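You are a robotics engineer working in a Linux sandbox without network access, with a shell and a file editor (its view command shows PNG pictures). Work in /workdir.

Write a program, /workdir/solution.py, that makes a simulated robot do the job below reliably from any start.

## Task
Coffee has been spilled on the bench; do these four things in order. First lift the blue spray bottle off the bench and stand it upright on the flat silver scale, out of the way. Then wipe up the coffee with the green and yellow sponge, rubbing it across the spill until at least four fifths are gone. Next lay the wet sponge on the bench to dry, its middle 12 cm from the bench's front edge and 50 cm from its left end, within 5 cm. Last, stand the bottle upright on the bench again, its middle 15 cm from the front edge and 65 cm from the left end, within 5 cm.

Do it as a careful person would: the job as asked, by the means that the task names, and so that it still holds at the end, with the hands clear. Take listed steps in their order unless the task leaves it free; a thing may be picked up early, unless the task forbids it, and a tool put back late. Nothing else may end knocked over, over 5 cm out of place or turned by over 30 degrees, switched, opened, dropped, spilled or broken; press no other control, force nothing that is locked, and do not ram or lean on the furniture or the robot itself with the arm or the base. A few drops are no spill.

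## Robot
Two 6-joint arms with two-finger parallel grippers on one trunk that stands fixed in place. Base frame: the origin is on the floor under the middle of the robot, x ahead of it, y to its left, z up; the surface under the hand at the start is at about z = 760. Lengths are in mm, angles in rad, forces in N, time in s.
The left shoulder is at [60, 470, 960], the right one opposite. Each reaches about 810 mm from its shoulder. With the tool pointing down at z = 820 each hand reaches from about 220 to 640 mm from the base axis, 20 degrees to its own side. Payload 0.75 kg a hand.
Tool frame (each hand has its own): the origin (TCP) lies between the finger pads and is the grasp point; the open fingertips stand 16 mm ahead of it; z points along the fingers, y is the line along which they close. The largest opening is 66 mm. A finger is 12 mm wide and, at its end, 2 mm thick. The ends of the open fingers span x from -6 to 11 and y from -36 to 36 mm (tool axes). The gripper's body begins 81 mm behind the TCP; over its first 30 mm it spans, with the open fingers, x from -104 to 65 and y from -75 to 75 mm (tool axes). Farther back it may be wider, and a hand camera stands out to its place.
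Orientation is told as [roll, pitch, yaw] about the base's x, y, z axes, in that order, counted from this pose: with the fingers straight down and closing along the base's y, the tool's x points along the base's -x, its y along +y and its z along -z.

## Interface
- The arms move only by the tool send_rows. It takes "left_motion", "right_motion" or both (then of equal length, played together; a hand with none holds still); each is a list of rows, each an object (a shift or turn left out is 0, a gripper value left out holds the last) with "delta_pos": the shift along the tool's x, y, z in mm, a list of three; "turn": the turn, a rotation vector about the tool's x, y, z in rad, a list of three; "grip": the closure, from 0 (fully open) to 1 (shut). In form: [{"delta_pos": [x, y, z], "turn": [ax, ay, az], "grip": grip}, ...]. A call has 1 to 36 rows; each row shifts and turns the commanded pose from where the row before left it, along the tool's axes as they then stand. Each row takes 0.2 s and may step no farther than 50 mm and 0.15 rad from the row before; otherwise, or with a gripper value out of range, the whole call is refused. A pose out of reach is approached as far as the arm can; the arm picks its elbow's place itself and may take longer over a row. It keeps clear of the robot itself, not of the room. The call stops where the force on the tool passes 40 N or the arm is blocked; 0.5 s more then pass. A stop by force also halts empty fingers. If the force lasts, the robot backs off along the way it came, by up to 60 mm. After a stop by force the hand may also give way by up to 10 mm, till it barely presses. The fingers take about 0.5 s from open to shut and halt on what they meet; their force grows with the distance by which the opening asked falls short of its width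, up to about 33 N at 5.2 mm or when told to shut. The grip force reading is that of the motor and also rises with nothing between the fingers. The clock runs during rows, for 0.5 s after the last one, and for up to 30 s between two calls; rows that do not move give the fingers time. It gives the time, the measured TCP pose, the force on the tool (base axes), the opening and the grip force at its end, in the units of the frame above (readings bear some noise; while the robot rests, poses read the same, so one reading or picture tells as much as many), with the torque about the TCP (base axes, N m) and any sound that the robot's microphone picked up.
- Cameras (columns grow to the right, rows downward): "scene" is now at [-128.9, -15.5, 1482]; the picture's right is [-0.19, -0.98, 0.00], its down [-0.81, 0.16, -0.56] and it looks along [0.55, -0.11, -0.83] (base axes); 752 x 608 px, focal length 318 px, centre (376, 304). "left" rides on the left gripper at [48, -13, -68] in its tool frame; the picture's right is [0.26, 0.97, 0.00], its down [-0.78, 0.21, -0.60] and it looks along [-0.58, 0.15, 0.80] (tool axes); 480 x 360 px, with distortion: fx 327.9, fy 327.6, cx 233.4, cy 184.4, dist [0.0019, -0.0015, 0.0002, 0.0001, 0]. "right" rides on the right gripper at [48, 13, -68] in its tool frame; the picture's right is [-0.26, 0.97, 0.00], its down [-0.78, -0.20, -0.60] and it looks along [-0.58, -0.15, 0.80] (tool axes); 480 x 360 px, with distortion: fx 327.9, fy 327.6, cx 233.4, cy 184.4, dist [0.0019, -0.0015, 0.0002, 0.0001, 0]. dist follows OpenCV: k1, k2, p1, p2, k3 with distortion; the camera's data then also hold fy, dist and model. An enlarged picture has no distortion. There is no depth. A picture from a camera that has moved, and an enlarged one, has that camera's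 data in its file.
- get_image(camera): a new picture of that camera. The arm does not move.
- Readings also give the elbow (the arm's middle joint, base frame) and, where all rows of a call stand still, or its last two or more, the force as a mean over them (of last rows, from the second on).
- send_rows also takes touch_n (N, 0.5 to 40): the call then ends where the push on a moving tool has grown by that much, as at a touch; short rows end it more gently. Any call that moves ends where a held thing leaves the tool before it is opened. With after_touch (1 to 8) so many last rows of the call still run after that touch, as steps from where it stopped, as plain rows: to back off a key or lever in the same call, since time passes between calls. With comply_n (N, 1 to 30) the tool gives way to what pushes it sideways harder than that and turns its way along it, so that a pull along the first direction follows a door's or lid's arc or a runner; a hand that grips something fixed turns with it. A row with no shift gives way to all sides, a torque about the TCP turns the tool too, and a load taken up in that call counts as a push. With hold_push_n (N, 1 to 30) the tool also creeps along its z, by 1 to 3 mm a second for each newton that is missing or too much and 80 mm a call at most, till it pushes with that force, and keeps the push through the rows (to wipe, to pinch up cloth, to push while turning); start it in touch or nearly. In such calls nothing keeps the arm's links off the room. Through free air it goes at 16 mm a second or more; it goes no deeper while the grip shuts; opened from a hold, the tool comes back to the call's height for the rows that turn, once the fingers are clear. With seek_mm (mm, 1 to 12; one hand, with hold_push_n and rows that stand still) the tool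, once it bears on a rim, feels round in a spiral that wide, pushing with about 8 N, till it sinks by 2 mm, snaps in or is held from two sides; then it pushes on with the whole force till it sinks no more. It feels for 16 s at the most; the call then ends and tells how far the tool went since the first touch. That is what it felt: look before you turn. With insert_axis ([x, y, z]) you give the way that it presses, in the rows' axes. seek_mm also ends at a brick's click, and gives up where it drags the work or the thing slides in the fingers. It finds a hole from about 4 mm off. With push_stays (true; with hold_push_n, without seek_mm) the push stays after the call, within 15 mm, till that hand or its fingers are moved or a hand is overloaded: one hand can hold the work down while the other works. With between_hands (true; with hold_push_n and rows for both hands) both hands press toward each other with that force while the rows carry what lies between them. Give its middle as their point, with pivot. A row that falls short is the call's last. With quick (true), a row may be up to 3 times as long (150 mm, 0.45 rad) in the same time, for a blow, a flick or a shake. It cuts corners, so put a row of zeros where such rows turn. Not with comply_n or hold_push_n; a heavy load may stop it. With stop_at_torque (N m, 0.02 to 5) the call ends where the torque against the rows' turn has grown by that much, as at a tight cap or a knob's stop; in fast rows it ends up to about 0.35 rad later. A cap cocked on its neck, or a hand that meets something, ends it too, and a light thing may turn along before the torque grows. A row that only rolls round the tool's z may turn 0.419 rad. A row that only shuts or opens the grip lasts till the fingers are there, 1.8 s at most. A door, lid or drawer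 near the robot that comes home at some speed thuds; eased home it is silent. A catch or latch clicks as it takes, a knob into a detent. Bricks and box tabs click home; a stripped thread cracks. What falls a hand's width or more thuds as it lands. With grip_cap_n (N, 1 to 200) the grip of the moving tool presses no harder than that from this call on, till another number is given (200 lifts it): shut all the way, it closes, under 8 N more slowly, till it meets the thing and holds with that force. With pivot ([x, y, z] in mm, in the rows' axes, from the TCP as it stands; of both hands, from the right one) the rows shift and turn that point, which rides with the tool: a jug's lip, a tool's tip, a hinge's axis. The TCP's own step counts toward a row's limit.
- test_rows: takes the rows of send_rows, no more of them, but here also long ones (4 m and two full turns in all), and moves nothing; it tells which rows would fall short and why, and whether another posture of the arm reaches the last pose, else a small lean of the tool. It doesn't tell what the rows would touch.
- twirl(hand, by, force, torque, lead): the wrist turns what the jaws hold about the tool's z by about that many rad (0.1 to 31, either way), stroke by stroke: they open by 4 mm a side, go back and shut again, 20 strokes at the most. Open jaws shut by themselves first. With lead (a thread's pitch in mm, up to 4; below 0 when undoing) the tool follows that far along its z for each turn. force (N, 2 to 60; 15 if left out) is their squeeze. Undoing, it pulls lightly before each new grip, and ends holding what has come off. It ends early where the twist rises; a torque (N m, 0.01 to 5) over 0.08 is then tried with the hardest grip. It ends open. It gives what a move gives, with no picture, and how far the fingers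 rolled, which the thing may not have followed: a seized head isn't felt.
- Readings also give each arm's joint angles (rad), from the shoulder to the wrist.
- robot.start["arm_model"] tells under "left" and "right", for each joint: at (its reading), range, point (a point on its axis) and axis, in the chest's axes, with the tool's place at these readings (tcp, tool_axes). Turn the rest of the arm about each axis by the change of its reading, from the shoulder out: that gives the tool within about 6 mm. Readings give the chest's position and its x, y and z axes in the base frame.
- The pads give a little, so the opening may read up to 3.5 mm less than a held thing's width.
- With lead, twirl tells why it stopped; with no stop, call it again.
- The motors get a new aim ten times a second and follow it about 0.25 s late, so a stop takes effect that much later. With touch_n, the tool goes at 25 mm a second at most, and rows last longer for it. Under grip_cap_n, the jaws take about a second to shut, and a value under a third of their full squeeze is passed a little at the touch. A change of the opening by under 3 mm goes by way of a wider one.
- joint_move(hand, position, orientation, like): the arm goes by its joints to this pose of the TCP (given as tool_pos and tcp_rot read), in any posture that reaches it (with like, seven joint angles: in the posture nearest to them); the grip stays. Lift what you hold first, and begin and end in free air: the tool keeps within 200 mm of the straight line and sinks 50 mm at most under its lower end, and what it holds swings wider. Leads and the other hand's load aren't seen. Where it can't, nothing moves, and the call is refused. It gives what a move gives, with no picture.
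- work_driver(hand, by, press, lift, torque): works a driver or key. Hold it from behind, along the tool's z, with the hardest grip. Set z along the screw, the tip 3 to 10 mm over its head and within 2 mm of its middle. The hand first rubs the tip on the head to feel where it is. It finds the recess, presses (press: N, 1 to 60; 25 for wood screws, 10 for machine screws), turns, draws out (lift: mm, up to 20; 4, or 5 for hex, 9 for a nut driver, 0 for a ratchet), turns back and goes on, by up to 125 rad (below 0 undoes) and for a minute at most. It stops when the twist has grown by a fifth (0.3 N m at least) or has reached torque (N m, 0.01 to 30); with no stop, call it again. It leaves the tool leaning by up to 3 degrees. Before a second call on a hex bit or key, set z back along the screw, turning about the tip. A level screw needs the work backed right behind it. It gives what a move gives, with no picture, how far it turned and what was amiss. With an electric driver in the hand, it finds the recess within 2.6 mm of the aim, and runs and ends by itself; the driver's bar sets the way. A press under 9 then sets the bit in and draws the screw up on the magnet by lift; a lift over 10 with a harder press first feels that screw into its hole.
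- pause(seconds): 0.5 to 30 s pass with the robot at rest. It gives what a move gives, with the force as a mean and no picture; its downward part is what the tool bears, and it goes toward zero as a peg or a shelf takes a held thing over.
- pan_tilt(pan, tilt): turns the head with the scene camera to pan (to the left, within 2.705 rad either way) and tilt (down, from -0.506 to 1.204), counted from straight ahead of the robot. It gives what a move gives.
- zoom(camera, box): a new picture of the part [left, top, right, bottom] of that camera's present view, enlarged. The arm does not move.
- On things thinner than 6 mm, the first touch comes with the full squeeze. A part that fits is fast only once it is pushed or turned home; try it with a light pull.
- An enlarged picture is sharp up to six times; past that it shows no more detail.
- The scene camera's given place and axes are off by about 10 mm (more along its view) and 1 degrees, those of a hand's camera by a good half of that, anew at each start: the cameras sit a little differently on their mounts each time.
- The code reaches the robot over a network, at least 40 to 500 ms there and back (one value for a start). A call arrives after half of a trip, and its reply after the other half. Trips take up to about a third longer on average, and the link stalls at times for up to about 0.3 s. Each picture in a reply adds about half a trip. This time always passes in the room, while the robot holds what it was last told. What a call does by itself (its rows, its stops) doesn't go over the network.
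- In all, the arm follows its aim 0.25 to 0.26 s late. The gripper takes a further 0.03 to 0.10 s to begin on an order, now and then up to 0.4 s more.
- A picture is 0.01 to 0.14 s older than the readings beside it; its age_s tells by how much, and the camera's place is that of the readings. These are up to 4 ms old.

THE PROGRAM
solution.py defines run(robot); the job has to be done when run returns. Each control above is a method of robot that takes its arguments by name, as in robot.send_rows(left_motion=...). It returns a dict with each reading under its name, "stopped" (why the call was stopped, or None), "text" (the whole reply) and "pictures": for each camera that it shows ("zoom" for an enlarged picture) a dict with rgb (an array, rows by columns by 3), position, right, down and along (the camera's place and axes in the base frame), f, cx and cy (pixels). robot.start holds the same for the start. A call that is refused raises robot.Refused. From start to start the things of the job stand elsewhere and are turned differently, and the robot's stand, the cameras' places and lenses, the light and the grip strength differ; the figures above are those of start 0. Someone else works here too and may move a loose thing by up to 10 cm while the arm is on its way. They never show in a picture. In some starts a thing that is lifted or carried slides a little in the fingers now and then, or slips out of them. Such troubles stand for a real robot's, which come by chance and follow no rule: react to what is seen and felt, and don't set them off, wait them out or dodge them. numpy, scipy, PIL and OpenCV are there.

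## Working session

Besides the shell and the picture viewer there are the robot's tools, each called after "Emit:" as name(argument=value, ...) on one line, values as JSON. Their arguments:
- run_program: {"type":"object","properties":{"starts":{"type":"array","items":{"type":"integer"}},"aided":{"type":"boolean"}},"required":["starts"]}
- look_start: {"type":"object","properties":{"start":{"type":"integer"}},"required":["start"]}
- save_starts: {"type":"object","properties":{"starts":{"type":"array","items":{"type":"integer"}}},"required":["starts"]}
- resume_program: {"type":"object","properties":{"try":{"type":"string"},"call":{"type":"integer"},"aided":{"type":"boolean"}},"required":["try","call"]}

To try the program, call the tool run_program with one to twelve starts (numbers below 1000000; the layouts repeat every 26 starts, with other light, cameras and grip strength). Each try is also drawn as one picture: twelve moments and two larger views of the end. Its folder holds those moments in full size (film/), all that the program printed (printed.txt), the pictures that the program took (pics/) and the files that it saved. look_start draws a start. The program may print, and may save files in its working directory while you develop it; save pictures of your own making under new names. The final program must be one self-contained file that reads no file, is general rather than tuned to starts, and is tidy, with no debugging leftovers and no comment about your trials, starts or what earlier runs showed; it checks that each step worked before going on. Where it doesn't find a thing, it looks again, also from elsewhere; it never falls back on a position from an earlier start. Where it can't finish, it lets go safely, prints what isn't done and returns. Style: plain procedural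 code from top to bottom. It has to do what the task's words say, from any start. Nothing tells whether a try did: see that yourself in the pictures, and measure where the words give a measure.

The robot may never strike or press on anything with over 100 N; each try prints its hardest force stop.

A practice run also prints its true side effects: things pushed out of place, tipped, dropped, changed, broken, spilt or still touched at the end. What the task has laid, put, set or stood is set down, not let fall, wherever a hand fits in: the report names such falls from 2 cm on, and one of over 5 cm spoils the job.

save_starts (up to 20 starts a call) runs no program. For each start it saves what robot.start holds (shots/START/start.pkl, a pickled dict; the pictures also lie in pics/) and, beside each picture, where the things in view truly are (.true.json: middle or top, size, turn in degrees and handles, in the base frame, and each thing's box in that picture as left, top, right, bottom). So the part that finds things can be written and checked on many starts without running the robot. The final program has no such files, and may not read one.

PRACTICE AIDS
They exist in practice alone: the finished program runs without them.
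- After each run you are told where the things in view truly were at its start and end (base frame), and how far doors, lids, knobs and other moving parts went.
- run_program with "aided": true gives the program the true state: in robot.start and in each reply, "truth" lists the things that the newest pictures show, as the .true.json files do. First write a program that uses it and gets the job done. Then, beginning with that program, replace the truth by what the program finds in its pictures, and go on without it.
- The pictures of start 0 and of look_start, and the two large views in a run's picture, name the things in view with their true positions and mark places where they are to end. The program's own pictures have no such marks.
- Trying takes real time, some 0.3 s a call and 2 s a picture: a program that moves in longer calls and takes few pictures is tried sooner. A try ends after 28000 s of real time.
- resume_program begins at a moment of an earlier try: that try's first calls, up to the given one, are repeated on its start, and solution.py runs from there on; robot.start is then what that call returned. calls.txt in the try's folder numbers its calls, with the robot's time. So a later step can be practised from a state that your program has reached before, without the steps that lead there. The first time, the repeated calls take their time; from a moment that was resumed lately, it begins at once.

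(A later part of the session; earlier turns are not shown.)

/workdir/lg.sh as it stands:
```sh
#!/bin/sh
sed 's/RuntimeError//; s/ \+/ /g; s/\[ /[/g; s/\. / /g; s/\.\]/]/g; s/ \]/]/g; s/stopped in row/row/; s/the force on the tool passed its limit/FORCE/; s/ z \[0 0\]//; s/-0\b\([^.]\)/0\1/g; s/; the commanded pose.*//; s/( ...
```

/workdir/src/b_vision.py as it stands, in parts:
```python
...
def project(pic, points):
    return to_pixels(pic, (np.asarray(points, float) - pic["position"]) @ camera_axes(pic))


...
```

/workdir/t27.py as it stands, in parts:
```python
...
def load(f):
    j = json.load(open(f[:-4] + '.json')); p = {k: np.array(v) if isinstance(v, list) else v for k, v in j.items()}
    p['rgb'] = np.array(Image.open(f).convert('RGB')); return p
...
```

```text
truly, at the end (base frame, mm): glass cleaner bottle middle [378.0, 14.0, 872.0], turned -121.0 degrees; flat digital scale pan top [378.0, -200.0, 778.0], turned -90.0 degrees; bench sponge middle [338.0, 153.0, 776.0]; bench front top [410.0, -350.0, 760.0], turned -90.0 degrees; blue dust cloth middle [350.0, 489.0, 764.0], its own corners [[234.0, 593.0, 764.0], [245.0, 376.0, 763.0], [463.0, 387.0, 767.0], [453.0, 602.0, 765.0]], 100% lying open; flat digital scale tare button middle [274.0, -255.0, 779.0], slid to -0.0 (shut 0.0, open 2.0); old yellow lot card middle [528.0, 520.0, 760.0], its own corners [[493.0, 585.0, 760.0], [487.0, 458.0, 760.0], [563.0, 454.0, 760.0], [569.0, 581.0, 760.0]], 100% lying open; ink pad middle [528.0, 310.0, 767.0], turned -90.0 degrees; red reject tray middle [594.0, -412.0, 774.0], turned -90.0 degrees; flat digital scale middle [360.0, -200.0, 769.0], turned -90.0 degrees; glass cleaner bottle trigger middle [394.0, 41.0, 940.0], turned to -0.0 degrees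 (shut 0.0, open 20.0); green pass tray middle [594.0, -335.0, 774.0], turned -90.0 degrees; white lot card middle [620.0, 480.0, 760.0], turned -86.0 degrees; ink pad lid middle [602.0, 310.0, 765.0], turned to 182.0 degrees (shut 0.0, open 182.0)
truly, parts that move: glass cleaner bottle trigger turns from 0 (shut) to 20 (open) degrees: -0 at the start, -0 to -0 on the way, -0 at the end; flat digital scale tare button slides from 0 (shut) to 2 (open) mm: -0 at the start, -0 to -0 on the way, -0 at the end; count key slides from 0 (shut) to 4 (open) mm: -0 at the start, -0 to -0 on the way, -0 at the end; measure key slides from 0 (shut) to 4 (open) mm: -0 at the start, -0 to -0 on the way, -0 at the end; clear lot key slides from 0 (shut) to 4 (open) mm: -0 at the start, -0 to -0 on the way, -0 at the end; ink pad lid turns from 0 (shut) to 182 (open) degrees: 182 at the start, 182 to 182 on the way, 182 at the end; add to lot key slides from 0 (shut) to 4 (open) mm: -0 at the start, -0 to -0 on the way, -0 at the end; main switch turns from -22 (shut) to 22 (open) degrees: 22 at the start, 22 to 22 on the way, 22 at the end
All four steps are done.

start 56: the program ran to its end; ended at 189 s after 107 calls; force stops 0; side effects: none; picture: runs/033_start56/film.png
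truly, at the start (base frame, mm): glass cleaner bottle middle [424.0, -16.0, 872.0], turned -170.0 degrees; flat digital scale pan top [378.0, -200.0, 778.0], turned -90.0 degrees; bench sponge middle [409.0, 288.0, 776.0]; bench front top [410.0, -350.0, 760.0], turned -90.0 degrees; glass cleaner bottle trigger middle [455.0, -10.0, 940.0], turned to -0.0 degrees (shut 0.0, open 20.0); flat digital scale middle [360.0, -200.0, 769.0], turned -90.0 degrees; flat digital scale tare button middle [274.0, -255.0, 779.0], slid to -0.0 (shut 0.0, open 2.0); black hex nut middle [520.0, -83.0, 767.0], turned -70.0 degrees; thin hex bolt middle [516.0, -42.0, 768.0], turned -12.0 degrees; undersize washer middle [519.0, -122.0, 765.0], turned -90.0 degrees; blue goods tray middle [540.0, -80.0, 771.0], turned -90.0 degrees; long hex bolt middle [560.0, -40.0, 769.0], turned 10.0 degrees; large washer middle [560.0, -120.0, 765.0], turned -90.0 degrees; pen middle [525.0, 100.0, 765.0], turned -94.0 degrees; clear lot key middle [625.0, 19.0, 804.0], slid to -0.0 (shut 0.0, open 4.0); grey console cable middle [635.0, -134.0, 765.0]
truly, at the end (base frame, mm): glass cleaner bottle middle [376.0, 15.0, 872.0], turned -131.0 degrees; flat digital scale pan top [378.0, -200.0, 778.0], turned -90.0 degrees; bench sponge middle [347.0, 163.0, 776.0]; bench front top [410.0, -350.0, 760.0], turned -90.0 degrees; blue dust cloth middle [350.0, 489.0, 764.0], its own corners [[234.0, 593.0, 764.0], [245.0, 376.0, 763.0], [463.0, 387.0, 767.0], [453.0, 602.0, 765.0]], 100% lying open; flat digital scale tare button middle [274.0, -255.0, 779.0], slid to -0.0 (shut 0.0, open 2.0); old yellow lot card middle [528.0, 520.0, 760.0], its own corners [[493.0, 585.0, 760.0], [487.0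, 459.0, 760.0], [563.0, 455.0, 760.0], [569.0, 581.0, 760.0]], 100% lying open; ink pad middle [528.0, 310.0, 767.0], turned -90.0 degrees; red reject tray middle [594.0, -412.0, 774.0], turned -90.0 degrees; flat digital scale middle [360.0, -200.0, 769.0], turned -90.0 degrees; glass cleaner bottle trigger middle [396.0, 38.0, 940.0], turned to -0.0 degrees (shut 0.0, open 20.0); white lot card middle [620.0, 480.0, 760.0], turned -86.0 degrees; ink pad lid middle [602.0, 310.0, 765.0], turned to 182.0 degrees (shut 0.0, open 182.0); green pass tray middle [594.0, -335.0, 774.0], turned -90.0 degrees
truly, parts that move: glass cleaner bottle trigger turns from 0 (shut) to 20 (open) degrees: -0 at the start, -0 to -0 on the way, -0 at the end; flat digital scale tare button slides from 0 (shut) to 2 (open) mm: -0 at the start, -0 to -0 on the way, -0 at the end; clear lot key slides from 0 (shut) to 4 (open) mm: -0 at the start, -0 to -0 on the way, -0 at the end; ink pad lid turns from 0 (shut) to 182 (open) degrees: 182 at the start, 182 to 182 on the way, 182 at the end; add to lot key slides from 0 (shut) to 4 (open) mm: -0 at the start, -0 to -0 on the way, -0 at the end; measure key slides from 0 (shut) to 4 (open) mm: -0 at the start, -0 to -0 on the way, -0 at the end; field knob turns from -35 (shut) to 35 (open) degrees: -35 at the start, -35 to -35 on the way, -35 at the end; top lamp switch turns from -22 (shut) to 22 (open) degrees: 22 at the start, 22 to 22 on the way, 22 at the end
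All four steps are done.

start 57: the program ran to its end; ended at 245 s after 132 calls; force stops 0; side effects: none; picture: runs/033_start57/film.png
truly, at the start (base frame, mm): glass cleaner bottle middle [420.0, -1.0, 872.0], turned -56.0 degrees; flat digital scale pan top [378.0, -200.0, 778.0], turned -90.0 degrees; bench sponge middle [384.0, 271.0, 776.0]; bench front top [410.0, -350.0, 760.0], turned -90.0 degrees; glass cleaner bottle trigger middle [403.0, 25.0, 940.0], turned to -0.0 degrees (shut 0.0, open 20.0); flat digital scale middle [360.0, -200.0, 769.0], turned -90.0 degrees; flat digital scale tare button middle [274.0, -255.0, 779.0], slid to -0.0 (shut 0.0, open 2.0); pen middle [525.0, 100.0, 765.0], turned -94.0 degrees; ink pad middle [528.0, 310.0, 767.0], turned -90.0 degrees; count key middle [625.0, 181.0, 804.0], slid to -0.0 (shut 0.0, open 4.0); measure key middle [625.0, 127.0, 804.0], slid to -0.0 (shut 0.0, open 4.0); add to lot key middle [625.0, 73.0, 804.0], slid to -0.0 (shut 0.0, open 4.0); main switch middle [675.0, 184.0, 832.0], turned to 22.0 degrees (shut -22.0, open 22.0); ink pad lid middle [602.0, 310.0, 765.0], turned to 182.0 degrees (shut 0.0, open 182.0); back light switch middle [675.0, 138.0, 832.0], turned to 22.0 degrees (shut -22.0, open 22.0); black hex nut middle [520.0, -83.0, 767.0], turned -70.0 degrees
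truly, at the end (base frame, mm): glass cleaner bottle middle [371.0, 16.0, 872.0], turned -103.0 degrees; flat digital scale pan top [378.0, -200.0, 778.0], turned -90.0 degrees; bench sponge middle [343.0, 155.0, 776.0]; bench front top [410.0, -350.0, 760.0], turned -90.0 degrees; blue dust cloth middle [350.0, 489.0, 764.0], its own corners [[234.0, 593.0, 764.0], [245.0, 376.0, 763.0], [463.0, 387.0, 767.0], [453.0, 602.0, 765.0]], 100% lying open; flat digital scale tare button middle [274.0, -255.0, 779.0], slid to -0.0 (shut 0.0, open 2.0); old yellow lot card middle [528.0, 520.0, 760.0], its own corners [[493.0, 585.0, 760.0], [487.0, 459.0, 760.0], [563.0, 455.0, 760.0], [569.0, 581.0, 760.0]], 100% lying open; ink pad middle [528.0, 310.0, 767.0], turned -90.0 degrees; red reject tray middle [594.0, -412.0, 774.0], turned -90.0 degrees; flat digital scale middle [360.0, -200.0, 769.0], turned -90.0 degrees; glass cleaner bottle trigger middle [378.0, 45.0, 940.0], turned to -0.0 degrees (shut 0.0, open 20.0); green pass tray middle [594.0, -335.0, 774.0], turned -90.0 degrees; white lot card middle [620.0, 480.0, 760.0], turned -86.0 degrees
truly, parts that move: glass cleaner bottle trigger turns from 0 (shut) to 20 (open) degrees: -0 at the start, -0 to -0 on the way, -0 at the end; flat digital scale tare button slides from 0 (shut) to 2 (open) mm: -0 at the start, -0 to -0 on the way, -0 at the end; count key slides from 0 (shut) to 4 (open) mm: -0 at the start, -0 to -0 on the way, -0 at the end; measure key slides from 0 (shut) to 4 (open) mm: -0 at the start, -0 to -0 on the way, -0 at the end; add to lot key slides from 0 (shut) to 4 (open) mm: -0 at the start, -0 to -0 on the way, -0 at the end; main switch turns from -22 (shut) to 22 (open) degrees: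 22 at the start, 22 to 22 on the way, 22 at the end; ink pad lid turns from 0 (shut) to 182 (open) degrees: 182 at the start, 182 to 182 on the way, 182 at the end; back light switch turns from -22 (shut) to 22 (open) degrees: 22 at the start, 22 to 22 on the way, 22 at the end
All four steps are done.

start 58: the program ran to its end; ended at 214 s after 102 calls; force stops 0; side effects: none; picture: runs/033_start58/film.png
truly, at the start (base frame, mm): glass cleaner bottle middle [416.0, -99.0, 872.0], turned -68.0 degrees; flat digital scale pan top [378.0, -300.0, 778.0], turned -90.0 degrees; bench sponge middle [373.0, 217.0, 776.0]; bench front top [410.0, -450.0, 760.0], turned -90.0 degrees; glass cleaner bottle trigger middle [404.0, -71.0, 940.0], turned to -0.0 degrees (shut 0.0, open 20.0); flat digital scale middle [360.0, -300.0, 769.0], turned -90.0 degrees; flat digital scale tare button middle [274.0, -355.0, 779.0], slid to -0.0 (shut 0.0, open 2.0); undersize washer middle [519.0, -222.0, 765.0], turned -90.0 degrees; pen middle [525.0, 0.0, 765.0], turned -94.0 degrees; black hex nut middle [520.0, -183.0, 767.0], turned -70.0 degrees; thin hex bolt middle [516.0, -142.0, 768.0], turned -12.0 degrees; blue goods tray middle [540.0, -180.0, 771.0], turned -90.0 degrees; large washer middle [560.0, -220.0, 765.0], turned -90.0 degrees; ink pad middle [528.0, 210.0, 767.0], turned -90.0 degrees; long hex bolt middle [560.0, -140.0, 769.0], turned 10.0 degrees; measure key middle [625.0, 27.0, 804.0], slid to -0.0 (shut 0.0, open 4.0)
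truly, at the end (base frame, mm): glass cleaner bottle middle [371.0, -96.0, 872.0], turned -110.0 degrees; flat digital scale pan top [378.0, -300.0, 778.0], turned -90.0 degrees; bench sponge middle [341.0, 46.0, 776.0]; bench front top [410.0, -450.0, 760.0], turned -90.0 degrees; blue dust cloth middle [350.0, 389.0, 764.0], its own corners [[234.0, 493.0, 764.0], [245.0, 276.0, 763.0], [463.0, 287.0, 767.0], [453.0, 502.0, 765.0]], 100% lying open; flat digital scale tare button middle [274.0, -355.0, 779.0], slid to -0.0 (shut 0.0, open 2.0); flat digital scale middle [360.0, -300.0, 769.0], turned -90.0 degrees; old yellow lot card middle [528.0, 420.0, 760.0], its own corners [[493.0, 485.0, 760.0], [487.0, 358.0, 760.0], [563.0, 354.0, 760.0], [569.0, 481.0, 760.0]], 100% lying open; red reject tray middle [594.0, -512.0, 774.0], turned -90.0 degrees; green pass tray middle [594.0, -435.0, 774.0], turned -90.0 degrees; white lot card middle [620.0, 380.0, 760.0], turned -86.0 degrees; ink pad middle [528.0, 210.0, 767.0], turned -90.0 degrees
truly, parts that move: glass cleaner bottle trigger turns from 0 (shut) to 20 (open) degrees: -0 at the start, -0 to -0 on the way, -0 at the end; flat digital scale tare button slides from 0 (shut) to 2 (open) mm: -0 at the start, -0 to -0 on the way, -0 at the end; measure key slides from 0 (shut) to 4 (open) mm: -0 at the start, -0 to -0 on the way, -0 at the end; clear lot key slides from 0 (shut) to 4 (open) mm: -0 at the start, -0 to -0 on the way, -0 at the end; add to lot key slides from 0 (shut) to 4 (open) mm: -0 at the start, -0 to -0 on the way, -0 at the end; field knob turns from -35 (shut) to 35 (open) degrees: -35 at the start, -35 to -35 on the way, -35 at the end; ink pad lid turns from 0 (shut) to 182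 (open) degrees: 182 at the start, 182 to 182 on the way, 182 at the end; count key slides from 0 (shut) to 4 (open) mm: -0 at the start, -0 to -0 on the way, -0 at the end
All four steps are done.

start 59: the program ran to its end; ended at 183 s after 105 calls; force stops 0; side effects: none; picture: runs/033_start59/film.png
truly, at the start (base frame, mm): glass cleaner bottle middle [429.0, -122.0, 872.0], turned 9.0 degrees; flat digital scale pan top [378.0, -300.0, 778.0], turned -90.0 degrees; bench sponge middle [369.0, 91.0, 776.0]; bench front top [410.0, -450.0, 760.0], turned -90.0 degrees; glass cleaner bottle trigger middle [398.0, -127.0, 940.0], turned to -0.0 degrees (shut 0.0, open 20.0); flat digital scale middle [360.0, -300.0, 769.0], turned -90.0 degrees; pen middle [525.0, 0.0, 765.0], turned -94.0 degrees; undersize washer middle [519.0, -222.0, 765.0], turned -90.0 degrees; black hex nut middle [520.0, -183.0, 767.0], turned -70.0 degrees; thin hex bolt middle [516.0, -142.0, 768.0], turned -12.0 degrees; blue goods tray middle [540.0, -180.0, 771.0], turned -90.0 degrees; ink pad middle [528.0, 210.0, 767.0], turned -90.0 degrees; large washer middle [560.0, -220.0, 765.0], turned -90.0 degrees; long hex bolt middle [560.0, -140.0, 769.0], turned 10.0 degrees; count key middle [625.0, 81.0, 804.0], slid to -0.0 (shut 0.0, open 4.0); measure key middle [625.0, 27.0, 804.0], slid to -0.0 (shut 0.0, open 4.0)
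truly, at the end (base frame, mm): glass cleaner bottle middle [360.0, -98.0, 872.0], turned 30.0 degrees; flat digital scale pan top [378.0, -300.0, 778.0], turned -90.0 degrees; bench sponge middle [341.0, 50.0, 776.0]; bench front top [410.0, -450.0, 760.0], turned -90.0 degrees; blue dust cloth middle [350.0, 389.0, 764.0], its own corners [[234.0, 493.0, 764.0], [245.0, 276.0, 763.0], [463.0, 287.0, 767.0], [453.0, 502.0, 765.0]], 100% lying open; flat digital scale tare button middle [274.0, -355.0, 779.0], slid to -0.0 (shut 0.0, open 2.0); flat digital scale middle [360.0, -300.0, 769.0], turned -90.0 degrees; old yellow lot card middle [528.0, 420.0, 760.0], its own corners [[493.0, 485.0, 760.0], [487.0, 358.0, 760.0], [563.0, 354.0, 760.0], [569.0, 481.0, 760.0]], 100% lying open; glass cleaner bottle trigger middle [334.0, -114.0, 940.0], turned to -0.0 degrees (shut 0.0, open 20.0); red reject tray middle [594.0, -512.0, 774.0], turned -90.0 degrees; green pass tray middle [594.0, -435.0, 774.0], turned -90.0 degrees; white lot card middle [620.0, 380.0, 760.0], turned -86.0 degrees
truly, parts that move: glass cleaner bottle trigger turns from 0 (shut) to 20 (open) degrees: -0 at the start, -0 to -0 on the way, -0 at the end; count key slides from 0 (shut) to 4 (open) mm: -0 at the start, -0 to -0 on the way, -0 at the end; measure key slides from 0 (shut) to 4 (open) mm: -0 at the start, -0 to -0 on the way, -0 at the end; clear lot key slides from 0 (shut) to 4 (open) mm: -0 at the start, -0 to -0 on the way, -0 at the end; flat digital scale tare button slides from 0 (shut) to 2 (open) mm: -0 at the start, -0 to -0 on the way, -0 at the end; add to lot key slides from 0 (shut) to 4 (open) mm: -0 at the start, -0 to -0 on the way, -0 at the end; field knob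 turns from -35 (shut) to 35 (open) degrees: -35 at the start, -35 to -35 on the way, -35 at the end; top lamp switch turns from -22 (shut) to 22 (open) degrees: 22 at the start, 22 to 22 on the way, 22 at the end
All four steps are done.

start 60: the program ran to its end; ended at 206 s after 104 calls; force stops 0; side effects: none; picture: runs/033_start60/film.png
truly, at the start (base frame, mm): glass cleaner bottle middle [417.0, -135.0, 872.0], turned -65.0 degrees; flat digital scale pan top [378.0, -300.0, 778.0], turned -90.0 degrees; bench sponge middle [340.0, 191.0, 776.0]; bench front top [410.0, -450.0, 760.0], turned -90.0 degrees; glass cleaner bottle trigger middle [405.0, -108.0, 940.0], turned to -0.0 degrees (shut 0.0, open 20.0); pen middle [525.0, 0.0, 765.0], turned -94.0 degrees; flat digital scale middle [360.0, -300.0, 769.0], turned -90.0 degrees; ink pad middle [528.0, 210.0, 767.0], turned -90.0 degrees; flat digital scale tare button middle [274.0, -355.0, 779.0], slid to -0.0 (shut 0.0, open 2.0); count key middle [625.0, 81.0, 804.0], slid to -0.0 (shut 0.0, open 4.0); measure key middle [625.0, 27.0, 804.0], slid to -0.0 (shut 0.0, open 4.0); undersize washer middle [519.0, -222.0, 765.0], turned -90.0 degrees; black hex nut middle [520.0, -183.0, 767.0], turned -70.0 degrees; thin hex bolt middle [516.0, -142.0, 768.0], turned -12.0 degrees; add to lot key middle [625.0, -27.0, 804.0], slid to -0.0 (shut 0.0, open 4.0); blue goods tray middle [540.0, -180.0, 771.0], turned -90.0 degrees
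truly, at the end (base frame, mm): glass cleaner bottle middle [376.0, -90.0, 872.0], turned -120.0 degrees; flat digital scale pan top [378.0, -300.0, 778.0], turned -90.0 degrees; bench sponge middle [334.0, 53.0, 776.0]; bench front top [410.0, -450.0, 760.0], turned -90.0 degrees; blue dust cloth middle [350.0, 389.0, 764.0], its own corners [[234.0, 493.0, 764.0], [245.0, 276.0, 763.0], [463.0, 287.0, 767.0], [453.0, 502.0, 765.0]], 100% lying open; flat digital scale tare button middle [274.0, -355.0, 779.0], slid to -0.0 (shut 0.0, open 2.0); flat digital scale middle [360.0, -300.0, 769.0], turned -90.0 degrees; old yellow lot card middle [528.0, 420.0, 760.0], its own corners [[493.0, 485.0, 760.0], [487.0, 358.0, 760.0], [563.0, 354.0, 760.0], [569.0, 481.0, 760.0]], 100% lying open; red reject tray middle [594.0, -512.0, 774.0], turned -90.0 degrees; green pass tray middle [594.0, -435.0, 774.0], turned -90.0 degrees; ink pad middle [528.0, 210.0, 767.0], turned -90.0 degrees; white lot card middle [620.0, 380.0, 760.0], turned -86.0 degrees
truly, parts that move: glass cleaner bottle trigger turns from 0 (shut) to 20 (open) degrees: -0 at the start, -0 to -0 on the way, -0 at the end; flat digital scale tare button slides from 0 (shut) to 2 (open) mm: -0 at the start, -0 to -0 on the way, -0 at the end; count key slides from 0 (shut) to 4 (open) mm: -0 at the start, -0 to -0 on the way, -0 at the end; measure key slides from 0 (shut) to 4 (open) mm: -0 at the start, -0 to -0 on the way, -0 at the end; add to lot key slides from 0 (shut) to 4 (open) mm: -0 at the start, -0 to -0 on the way, -0 at the end; clear lot key slides from 0 (shut) to 4 (open) mm: -0 at the start, -0 to -0 on the way, -0 at the end; field knob turns from -35 (shut) to 35 (open) degrees: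 -35 at the start, -35 to -35 on the way, -35 at the end; ink pad lid turns from 0 (shut) to 182 (open) degrees: 182 at the start, 182 to 182 on the way, 182 at the end
All four steps are done.

start 61: the program ran to its end; ended at 233 s after 128 calls; force stops 0; side effects: none; picture: runs/033_start61/film.png
truly, at the start (base frame, mm): glass cleaner bottle middle [425.0, -37.0, 872.0], turned -4.0 degrees; flat digital scale pan top [378.0, -200.0, 778.0], turned -90.0 degrees; bench sponge middle [422.0, 88.0, 776.0]; bench front top [410.0, -350.0, 760.0], turned -90.0 degrees; glass cleaner bottle trigger middle [394.0, -35.0, 940.0], turned to -0.0 degrees (shut 0.0, open 20.0); flat digital scale middle [360.0, -200.0, 769.0], turned -90.0 degrees; flat digital scale tare button middle [274.0, -255.0, 779.0], slid to -0.0 (shut 0.0, open 2.0); undersize washer middle [519.0, -122.0, 765.0], turned -90.0 degrees; black hex nut middle [520.0, -83.0, 767.0], turned -70.0 degrees; thin hex bolt middle [516.0, -42.0, 768.0], turned -12.0 degrees; blue goods tray middle [540.0, -80.0, 771.0], turned -90.0 degrees; large washer middle [560.0, -120.0, 765.0], turned -90.0 degrees; long hex bolt middle [560.0, -40.0, 769.0], turned 10.0 degrees; pen middle [525.0, 100.0, 765.0], turned -94.0 degrees; ink pad middle [528.0, 310.0, 767.0], turned -90.0 degrees; measure key middle [625.0, 127.0, 804.0], slid to -0.0 (shut 0.0, open 4.0)
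truly, at the end (base frame, mm): glass cleaner bottle middle [373.0, -12.0, 872.0], turned 28.0 degrees; flat digital scale pan top [378.0, -200.0, 778.0], turned -90.0 degrees; bench sponge middle [342.0, 141.0, 776.0]; bench front top [410.0, -350.0, 760.0], turned -90.0 degrees; blue dust cloth middle [350.0, 489.0, 764.0], its own corners [[234.0, 593.0, 764.0], [245.0, 376.0, 763.0], [463.0, 387.0, 767.0], [453.0, 602.0, 765.0]], 100% lying open; flat digital scale tare button middle [274.0, -255.0, 779.0], slid to -0.0 (shut 0.0, open 2.0); old yellow lot card middle [528.0, 520.0, 760.0], its own corners [[493.0, 585.0, 760.0], [487.0, 458.0, 760.0], [563.0, 454.0, 760.0], [569.0, 581.0, 760.0]], 100% lying open; ink pad middle [528.0, 310.0, 767.0], turned -90.0 degrees; red reject tray middle [594.0, -412.0, 774.0], turned -90.0 degrees; flat digital scale middle [360.0, -200.0, 769.0], turned -90.0 degrees; white lot card middle [620.0, 480.0, 760.0], turned -86.0 degrees; green pass tray middle [594.0, -335.0, 774.0], turned -90.0 degrees; ink pad lid middle [602.0, 310.0, 765.0], turned to 182.0 degrees (shut 0.0, open 182.0)
truly, parts that move: glass cleaner bottle trigger turns from 0 (shut) to 20 (open) degrees: -0 at the start, -0 to -0 on the way, -0 at the end; flat digital scale tare button slides from 0 (shut) to 2 (open) mm: -0 at the start, -0 to -0 on the way, -0 at the end; measure key slides from 0 (shut) to 4 (open) mm: -0 at the start, -0 to -0 on the way, -0 at the end; clear lot key slides from 0 (shut) to 4 (open) mm: -0 at the start, -0 to -0 on the way, -0 at the end; ink pad lid turns from 0 (shut) to 182 (open) degrees: 182 at the start, 182 to 182 on the way, 182 at the end; add to lot key slides from 0 (shut) to 4 (open) mm: -0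 at the start, -0 to -0 on the way, -0 at the end; field knob turns from -35 (shut) to 35 (open) degrees: -35 at the start, -35 to -35 on the way, -35 at the end; top lamp switch turns from -22 (shut) to 22 (open) degrees: 22 at the start, 22 to 22 on the way, 22 at the end
Starting afresh, as the bottle slid in the fingers
All four steps are done.

start 62: the program ran to its end; ended at 451 s after 283 calls; force stops 0; side effects: none; picture: runs/033_start62/film.png
truly, at the start (base frame, mm): glass cleaner bottle middle [479.0, 15.0, 872.0], turned -6.0 degrees; flat digital scale pan top [428.0, -150.0, 778.0], turned -90.0 degrees; bench sponge middle [493.0, 204.0, 776.0]; bench front top [460.0, -300.0, 760.0], turned -90.0 degrees; glass cleaner bottle trigger middle [448.0, 18.0, 940.0], turned to -0.0 degrees (shut 0.0, open 20.0); flat digital scale tare button middle [324.0, -205.0, 779.0], slid to -0.0 (shut 0.0, open 2.0); flat digital scale middle [410.0, -150.0, 769.0], turned -90.0 degrees; undersize washer middle [569.0, -72.0, 765.0], turned -90.0 degrees; black hex nut middle [570.0, -33.0, 767.0], turned -70.0 degrees; thin hex bolt middle [566.0, 8.0, 768.0], turned -12.0 degrees; blue goods tray middle [590.0, -30.0, 771.0], turned -90.0 degrees; large washer middle [610.0, -70.0, 765.0], turned -90.0 degrees; long hex bolt middle [610.0, 10.0, 769.0], turned 10.0 degrees; pen middle [575.0, 150.0, 765.0], turned -94.0 degrees; grey console cable middle [685.0, -84.0, 765.0]; clear lot key middle [675.0, 69.0, 804.0], slid to -0.0 (shut 0.0, open 4.0)
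truly, at the end (base frame, mm): glass cleaner bottle middle [423.0, 55.0, 872.0], turned -102.0 degrees; flat digital scale pan top [428.0, -150.0, 778.0], turned -90.0 degrees; bench sponge middle [393.0, 186.0, 776.0]; bench front top [460.0, -300.0, 760.0], turned -90.0 degrees; blue dust cloth middle [400.0, 539.0, 764.0], its own corners [[284.0, 643.0, 764.0], [295.0, 426.0, 763.0], [513.0, 437.0, 767.0], [503.0, 652.0, 765.0]], 100% lying open; glass cleaner bottle trigger middle [430.0, 85.0, 940.0], turned to -0.0 degrees (shut 0.0, open 20.0); flat digital scale tare button middle [324.0, -205.0, 779.0], slid to -0.0 (shut 0.0, open 2.0); ink pad middle [578.0, 360.0, 767.0], turned -90.0 degrees; old yellow lot card middle [578.0, 570.0, 760.0], its own corners [[543.0, 635.0, 760.0], [537.0, 509.0, 760.0], [613.0, 505.0, 760.0], [619.0, 631.0, 760.0]], 100% lying open
truly, parts that move: glass cleaner bottle trigger turns from 0 (shut) to 20 (open) degrees: -0 at the start, -0 to -0 on the way, -0 at the end; flat digital scale tare button slides from 0 (shut) to 2 (open) mm: -0 at the start, -0 to -0 on the way, -0 at the end; clear lot key slides from 0 (shut) to 4 (open) mm: -0 at the start, -0 to -0 on the way, -0 at the end; add to lot key slides from 0 (shut) to 4 (open) mm: -0 at the start, -0 to -0 on the way, -0 at the end; measure key slides from 0 (shut) to 4 (open) mm: -0 at the start, -0 to -0 on the way, -0 at the end; field knob turns from -35 (shut) to 35 (open) degrees: -35 at the start, -35 to -35 on the way, -35 at the end; count key slides from 0 (shut) to 4 (open) mm: -0 at the start, -0 to -0 on the way, -0 at the end; back light switch turns from -22 (shut) to 22 (open) degrees: 22 at the start, 22 to 22 on the way, 22 at the end
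All four steps are done.

start 63: the program ran to its end; ended at 215 s after 123 calls; force stops 0; side effects: none; picture: runs/033_start63/film.png
truly, at the start (base frame, mm): glass cleaner bottle middle [425.0, -11.0, 872.0], turned -72.0 degrees; flat digital scale pan top [378.0, -200.0, 778.0], turned -90.0 degrees; bench sponge middle [410.0, 218.0, 776.0]; bench front top [410.0, -350.0, 760.0], turned -90.0 degrees; glass cleaner bottle trigger middle [416.0, 18.0, 940.0], turned to -0.0 degrees (shut 0.0, open 20.0); flat digital scale middle [360.0, -200.0, 769.0], turned -90.0 degrees; flat digital scale tare button middle [274.0, -255.0, 779.0], slid to -0.0 (shut 0.0, open 2.0); undersize washer middle [519.0, -122.0, 765.0], turned -90.0 degrees; black hex nut middle [520.0, -83.0, 767.0], turned -70.0 degrees; thin hex bolt middle [516.0, -42.0, 768.0], turned -12.0 degrees; blue goods tray middle [540.0, -80.0, 771.0], turned -90.0 degrees; pen middle [525.0, 100.0, 765.0], turned -94.0 degrees; ink pad middle [528.0, 310.0, 767.0], turned -90.0 degrees; large washer middle [560.0, -120.0, 765.0], turned -90.0 degrees; count key middle [625.0, 181.0, 804.0], slid to -0.0 (shut 0.0, open 4.0); long hex bolt middle [560.0, -40.0, 769.0], turned 10.0 degrees
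truly, at the end (base frame, mm): glass cleaner bottle middle [376.0, 34.0, 872.0], turned -121.0 degrees; flat digital scale pan top [378.0, -200.0, 778.0], turned -90.0 degrees; bench sponge middle [338.0, 170.0, 776.0]; bench front top [410.0, -350.0, 760.0], turned -90.0 degrees; blue dust cloth middle [350.0, 489.0, 764.0], its own corners [[234.0, 593.0, 764.0], [245.0, 376.0, 763.0], [463.0, 387.0, 767.0], [453.0, 602.0, 765.0]], 100% lying open; flat digital scale tare button middle [274.0, -255.0, 779.0], slid to -0.0 (shut 0.0, open 2.0); old yellow lot card middle [528.0, 520.0, 760.0], its own corners [[493.0, 585.0, 760.0], [487.0, 458.0, 760.0], [563.0, 454.0, 760.0], [569.0, 581.0, 760.0]], 100% lying open; ink pad middle [528.0, 310.0, 767.0], turned -90.0 degrees; red reject tray middle [594.0, -412.0, 774.0], turned -90.0 degrees; glass cleaner bottle trigger middle [391.0, 61.0, 940.0], turned to -0.0 degrees (shut 0.0, open 20.0); flat digital scale middle [360.0, -200.0, 769.0], turned -90.0 degrees; white lot card middle [620.0, 480.0, 760.0], turned -86.0 degrees; green pass tray middle [594.0, -335.0, 774.0], turned -90.0 degrees; ink pad lid middle [602.0, 310.0, 765.0], turned to 182.0 degrees (shut 0.0, open 182.0)
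truly, parts that move: glass cleaner bottle trigger turns from 0 (shut) to 20 (open) degrees: -0 at the start, -0 to -0 on the way, -0 at the end; flat digital scale tare button slides from 0 (shut) to 2 (open) mm: -0 at the start, -0 to -0 on the way, -0 at the end; count key slides from 0 (shut) to 4 (open) mm: -0 at the start, -0 to -0 on the way, -0 at the end; ink pad lid turns from 0 (shut) to 182 (open) degrees: 182 at the start, 182 to 182 on the way, 182 at the end; clear lot key slides from 0 (shut) to 4 (open) mm: -0 at the start, -0 to -0 on the way, -0 at the end; add to lot key slides from 0 (shut) to 4 (open) mm: -0 at the start, -0 to -0 on the way, -0 at the end; measure key slides from 0 (shut) to 4 (open) mm: -0 at the start, -0 to -0 on the way, -0 at the end; main switch turns from -22 (shut) to 22 (open) degrees: 22 at the start, 22 to 22 on the way, 22 at the end
Starting afresh, as the right arm was stopped: stopped in row 11 (right hand): the held thing left the tool; t
All four steps are done.
```

```bash
cd /workdir && python3 - <<'E'
import glob, cv2, numpy as np, re
from t27 import load, project
DY = {**dict.fromkeys((0,1,6,7,8,12,17), (0,0)), **dict.fromkeys((14,22), (0,50)), **dict.fromkeys((3,4,5,9,11,16,20,21,23,24), (0,100)), **dict.fromkeys((13,25), (0,150)), **dict.fromkeys((10,15,18,19), (50,150)), 2: (0,200)}
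open('ends.py','w').write('''import glob, cv2, numpy as np, sys
from t27 import load, project
DY = %r
tiles = []
for run in sorted(glob.glob('runs/' + sys.argv[1] + '_*')):
    n = int(run.split('start')[1]); sc = sorted(glob.glob(run + '/pics/*_scene.png')); pair = []
    for f in (sc[2], sc[-1]):
        p = load(f); c = project(p, np.r_[np.array([330, -70]) + DY[n %% 26], 760]).astype(int)
        pair.append(cv2.resize(p['rgb'][c[1] - 60:c[1] + 35, c[0] - 85:c[0] + 75, ::-1], None, fx=1.65, fy=1.65, interpolation=cv2.INTER_CUBIC))
    t = np.clip(np.hstack(pair) * 1.4, 0, 255).astype(np.uint8); cv2.putText(t, str(n), (3, 15), 0, 0.55, (0, 255, 255), 2); tiles.append(t)
while len(tiles) %% 3: tiles.append(0 * tiles[0])
cv2.imwrite('/tmp/e.png', np.vstack([np.hstack(tiles[i:i + 3]) for i in range(0, len(tiles), 3)]))
''' % DY)
E
python3 ends.py 033; grep "coffee_left" runs/033*/log.txt | sed 's/log.txt.*->//; s/mean.*//' | tr '\n' ' ' | sed 's/runs\/033_start//g'; echo;  ./lg.sh 033_start62 | grep -v " move \|set_grip\|lower_till\|scale_outl" | cut -c1-120
```

```text
52/ <3300  52/ <0  53/ <3643  53/ <3643  53/ <0  54/ <3443  54/ <0  55/ <3613  55/ <0  56/ <3659  56/ <0  57/ <4133  57/ <0  58/ <3784  58/ <0  59/ <3616  59/ <35  60/ <3596  60/ <0  61/ <3598  61/ <0  62/ <3721  62/ <0  63/ <4026  63/ <0  
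[13.4 c6] find_scale -> ([433.4 -139.2 778], <yaw 1.4>) 
[13.4 c8] find_bottle -> ([505.2 25.6 760], <yaw 174.5>) fit0 q [84 82] 
[13.4 c8] plan_carry -> ((left, 3.14, 1.33, 0.00), [462.8 9.5 760]) 
[22.0 c10] measure -> ([493.9 22.7 755.2], <yaw 175.6 z [2.6 -1.2]>) d [-11.3 -2.9 -4.8] in tool [-121 -10.4 90.1] fit1 
[28.8 c13] measure -> ([502.6 34.8 760.1], <yaw 176.0 z [-0.2 -1.5]>) d [8.7 12.1 4.9] in tool [-72 32.5 93.2] fit2 q [5
[36.0 c17] sight -> ([502 29.3 760], <yaw 176.0 z [0 0]>) d [-0.6 -5.5 0] fit3 q [0 97] 
[40.1 c21] sight -> ([503.5 24.4 801.5], <yaw 175.9 z [-0.2 1.3]>) d [0.6 -5.7 0.4] fit4 q [0 97] 
[41.8 c23] sight -> ([462.7 9.6 811.3], <yaw 179.8>) d [-0.1 -0.2 -0.1] fit5 q [0 93] 
[59.5 c37] find_bottle -> ([475.8 6.3 760], <yaw 177.9>) fit6 q [81 81] 
[59.5 c37] plan_carry -> ((left, 3.14, 1.33, 0.00), [462.8 9.5 760]) 
[66.0 c39] measure -> ([461.9 5.3 757.2], <yaw 177.4 z [2.3 -1.4]>) d [-13.8 -1 -2.8] in tool [-116.8 -12.8 92.4] fit7 q
[73.3 c42] measure -> ([474.9 15.9 761.3], <yaw 178.4 z [0.2 -1.8]>) d [13 10.6 4.1] in tool [-71.4 31.6 98.5] fit8 q [5
[80.7 c46] sight -> ([474.7 9.1 760], <yaw 178.4 z [0 0]>) d [0.4 -1.3 0] fit9 q [0 95] 
[84.8 c50] sight -> ([474.7 8.4 802.2], <yaw 178.4 z [0 0.3]>) d [-0.1 -1.3 0] fit10 q [0 95] 
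[86.0 c52] sight -> ([462.6 9.2 804.2], <yaw 180.0 z [0 0]>) d [0 0 0] fit11 q [0 93] 
[104.5 c67] find_bottle -> ([472.6 10 760], <yaw 178.1>) fit12 q [80 81] 
[104.5 c67] plan_carry -> ((left, 3.14, 1.33, 0.00), [462.8 9.5 760]) 
[110.5 c69] measure -> ([457.9 10.8 756], <yaw 177.1 z [1.8 -1]>) d [-14.7 0.8 -4] in tool [-114.3 -8.9 90.7] fit13 q [7
[117.3 c72] measure -> ([471.5 19.8 760.3], <yaw 178.5 z [-0.3 -1.6]>) d [13.6 9 4.3] in tool [-74.7 28.7 98.9] fit14 q 
[124.5 c76] sight -> ([471.7 12.5 760], <yaw 178.5>) d [0.3 -0.4 0] fit15 q [0 95] 
[128.6 c80] sight -> ([471.3 10.5 802.2], <yaw 178.5 z [0.1 0.3]>) d [-0.6 -1.6 -0.1] fit16 q [0 95] 
[129.7 c82] sight -> ([463 10.2 808], <yaw 179.8>) d [0 0 0] fit17 q [0 93] 
[147.1 c96] find_bottle -> ([471.8 9 760], <yaw 178.0>) fit18 q [80 80] 
[147.1 c96] plan_carry -> ((left, 3.14, 1.33, 0.00), [462.8 9.5 760]) 
[153.2 c98] measure -> ([457.5 9.9 756], <yaw 177.1 z [1.8 -1]>) d [-14.3 0.9 -4] in tool [-112.9 -8.3 91.8] fit19 q [78
[160.2 c101] measure -> ([471.4 18.5 760.4], <yaw 178.5 z [-0.4 -1.6]>) d [13.9 8.6 4.4] in tool [-74.8 29.8 98.8] fit20
[167.3 c105] sight -> ([471.8 11.5 760], <yaw 178.5 z [0 0]>) d [0.2 0.2 0] fit21 q [0 95] 
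[171.5 c109] sight -> ([471.2 10.5 801.7], <yaw 178.4 z [0 0.3]>) d [-0.1 -1.3 0.1] fit22 q [0 96] 
[172.7 c111] sight -> ([461 9 808.7], <yaw 179.6 z [0 0]>) d [0 0 0] fit23 q [0 93] 
[189.3 c124] find_bottle -> ([473.6 9.3 760], <yaw 177.5>) fit24 q [81 81] 
[189.3 c124] plan_carry -> ((left, 3.14, 1.33, 0.00), [462.8 9.5 760]) 
[196.2 c126] measure -> ([461.2 8.2 756], <yaw 176.3 z [2.3 -1.4]>) d [-12.4 -1.1 -4] in tool [-115.9 -9.9 93.4] fit25 q
[203.1 c129] measure -> ([474.7 18.9 760.6], <yaw 177.4 z [-0.1 -1.9]>) d [13.5 10.6 4.6] in tool [-71.2 33.6 97.4] fit2
[210.6 c133] sight -> ([475.2 12.1 760], <yaw 177.4 z [0 0]>) d [0.2 0.3 0] fit27 q [0 96] 
[214.8 c137] sight -> ([474.8 11.7 802.1], <yaw 177.5 z [0.1 0.1]>) d [-0.4 -0.4 -0.3] fit28 q [0 96] 
[216.1 c139] sight -> ([462 8.7 811.2], <yaw 179.7 z [0 0.1]>) d [0.1 -0.3 0.1] fit29 q [0 93] 
[233.9 c153] find_bottle -> ([475 12.2 760], <yaw 177.7>) fit30 q [81 81] 
[233.9 c153] plan_carry -> ((left, 3.14, 0.99, -1.57), [462.8 9.5 760]) 
[240.9 c155] measure -> ([461.5 10.8 757.2], <yaw 177.3 z [2.1 -1.3]>) d [-13.5 -1.4 -2.8] in tool [-115.1 -12.3 90.9] f
[246.9 c158] measure -> ([470.5 20.4 758.9], <yaw 178.5 z [1.9 -1.5]>) d [9.1 9.7 1.7] in tool [-71.5 31.6 90.1] fit32 q
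[253.5 c162] sight -> ([479.2 12.4 760], <yaw 178.5 z [0 0]>) d [8.2 -1.3 0] fit33 q [4 92] 
[257.7 c166] sight -> ([483.9 15.4 801.6], <yaw 177.1 z [-1.3 -0.3]>) d [5.1 4.1 -0.6] fit34 q [60 89] 
[263.5 c168] sight -> ([478.8 30.8 809.1], <yaw 90.2 z [-4.1 -2.1]>) d [15.4 19.8 -2.4] fit35 q [95 78] 
[282.6 c182] find_bottle -> ([464.7 7.3 760], <yaw 90.3>) fit36 q [86 78] 
[282.6 c182] plan_carry -> ((right, 0.00, 1.33, 1.57), [451.3 -138.8 778]) 
[289.2 c184] measure -> ([465.5 8.9 758.9], <yaw 83.9 z [1.2 -1]>) d [0.8 1.6 -1.1] in tool [-135.1 1.8 83.2] fit37 q [8
[296.8 c187] measure -> ([467.9 -7.3 763.8], <yaw 83.5 z [1.7 -1.8]>) d [2.3 -16.2 5] in tool [-64.3 -23 67] fit38 q [60
[303.8 c191] sight -> ([469.6 8.2 760], <yaw 83.7 z [0 0]>) d [-7 23.6 0] fit39 q [86 80] 
[308.2 c195] sight -> ([493.6 15.9 798], <yaw 85.2 z [-5.2 -2.3]>) d [21.2 9.5 -3.1] fit40 q [87 79] 
[311.6 c198] sight -> ([471.8 -123.8 808.8], <yaw 91.7 z [-5 -4.6]>) d [20.5 15.3 0.2] fit41 q [86 76] 
[329.3 c210] find_bottle -> ([447.8 -137.3 778], <yaw 95.1>) fit42 q [88 77] 
[329.3 c212] find_spill -> <3721 mean [381 53.6 760]> 
[329.3 c213] coffee_left -> <3721 mean [381 53.6 760]> 
[329.3 c215] find_sponge -> ({..}, ([508.2 213 760], <yaw 37.7>)) fit43 q [99 89] 
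[329.3 c215] plan_carry -> ((left, 0.00, 0.26, -0.79), [417.9 60.7 760]) 
[342.6 c218] measure -> ([491.3 215 760.4], <yaw 37.6 z [1.2 -0.2]>) d [-17 2 0.4] in tool [-27 22.1 112.8] fit44 q [99 
[345.9 c220] measure -> ([494.1 215.6 756.9], <yaw 37.8 z [0.8 0.1]>) d [2.8 0.6 -3.5] in tool [4.5 0.2 46] fit45 q [99 
[355.9 c225] measure -> ([507.3 199.7 759.8], <yaw 39.8 z [1 0]>) d [0.3 0.7 3] in tool [-2.2 1 1.8] fit46 q [100 0] 
[384.9 c239] coffee_left -> <0 mean 0> 
[386.0 c241] sight -> ([410.9 195.9 779.1], <yaw -45.0>) d [1.2 -2.4 0.5] fit47 q [97 92] 
[392.9 c245] sponge_clings -> False fit48 q [99 0] truth None
[401.2 c251] find_sponge -> ({..}, ([408 193.2 760], <yaw 137.1>)) fit49 q [98 89] 
[401.2 c253] find_bottle -> ([447.9 -137.3 778], <yaw 94.7>) fit50 q [88 77] 
[401.2 c253] plan_carry -> ((right, 0.00, 1.16, 1.31), [442.1 47.6 760]) 
[408.7 c255] measure -> ([446.9 -130.9 776.9], <yaw 88.1 z [1 -1.1]>) d [-1 6.4 -1.1] in tool [-131.2 1.4 99] fit51 q [7
[415.9 c258] measure -> ([449 -138.8 781.8], <yaw 87.7 z [1.8 -3.8]>) d [2.1 -7.9 4.9] in tool [-65.5 -21.1 73.3] fit52 
[423.3 c262] sight -> ([459.2 -136.1 778], <yaw 87.8 z [0 0]>) d [-6.7 4.6 0] fit53 q [89 79] 
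[425.9 c265] sight -> ([476.9 -109.4 797.9], <yaw 89.7 z [-4.4 -7.8]>) d [17.3 28.7 -1.7] fit54 q [87 74] 
[429.8 c267] sight -> ([467.7 75.4 797.5], <yaw 77.6 z [-6.3 -6.3]>) d [24.8 27.3 -6.7] fit55 q [85 80] 
[449.6 c281] find_bottle -> ([436.8 56.8 760], <yaw 78.0>) fit56 q [84 79] 
[449.6 c283] find_sponge -> ({..}, ([408 193.2 760], <yaw 137.1>)) fit57 q [98 89] 
[449.6 c283] PRINT All four steps are done.
```

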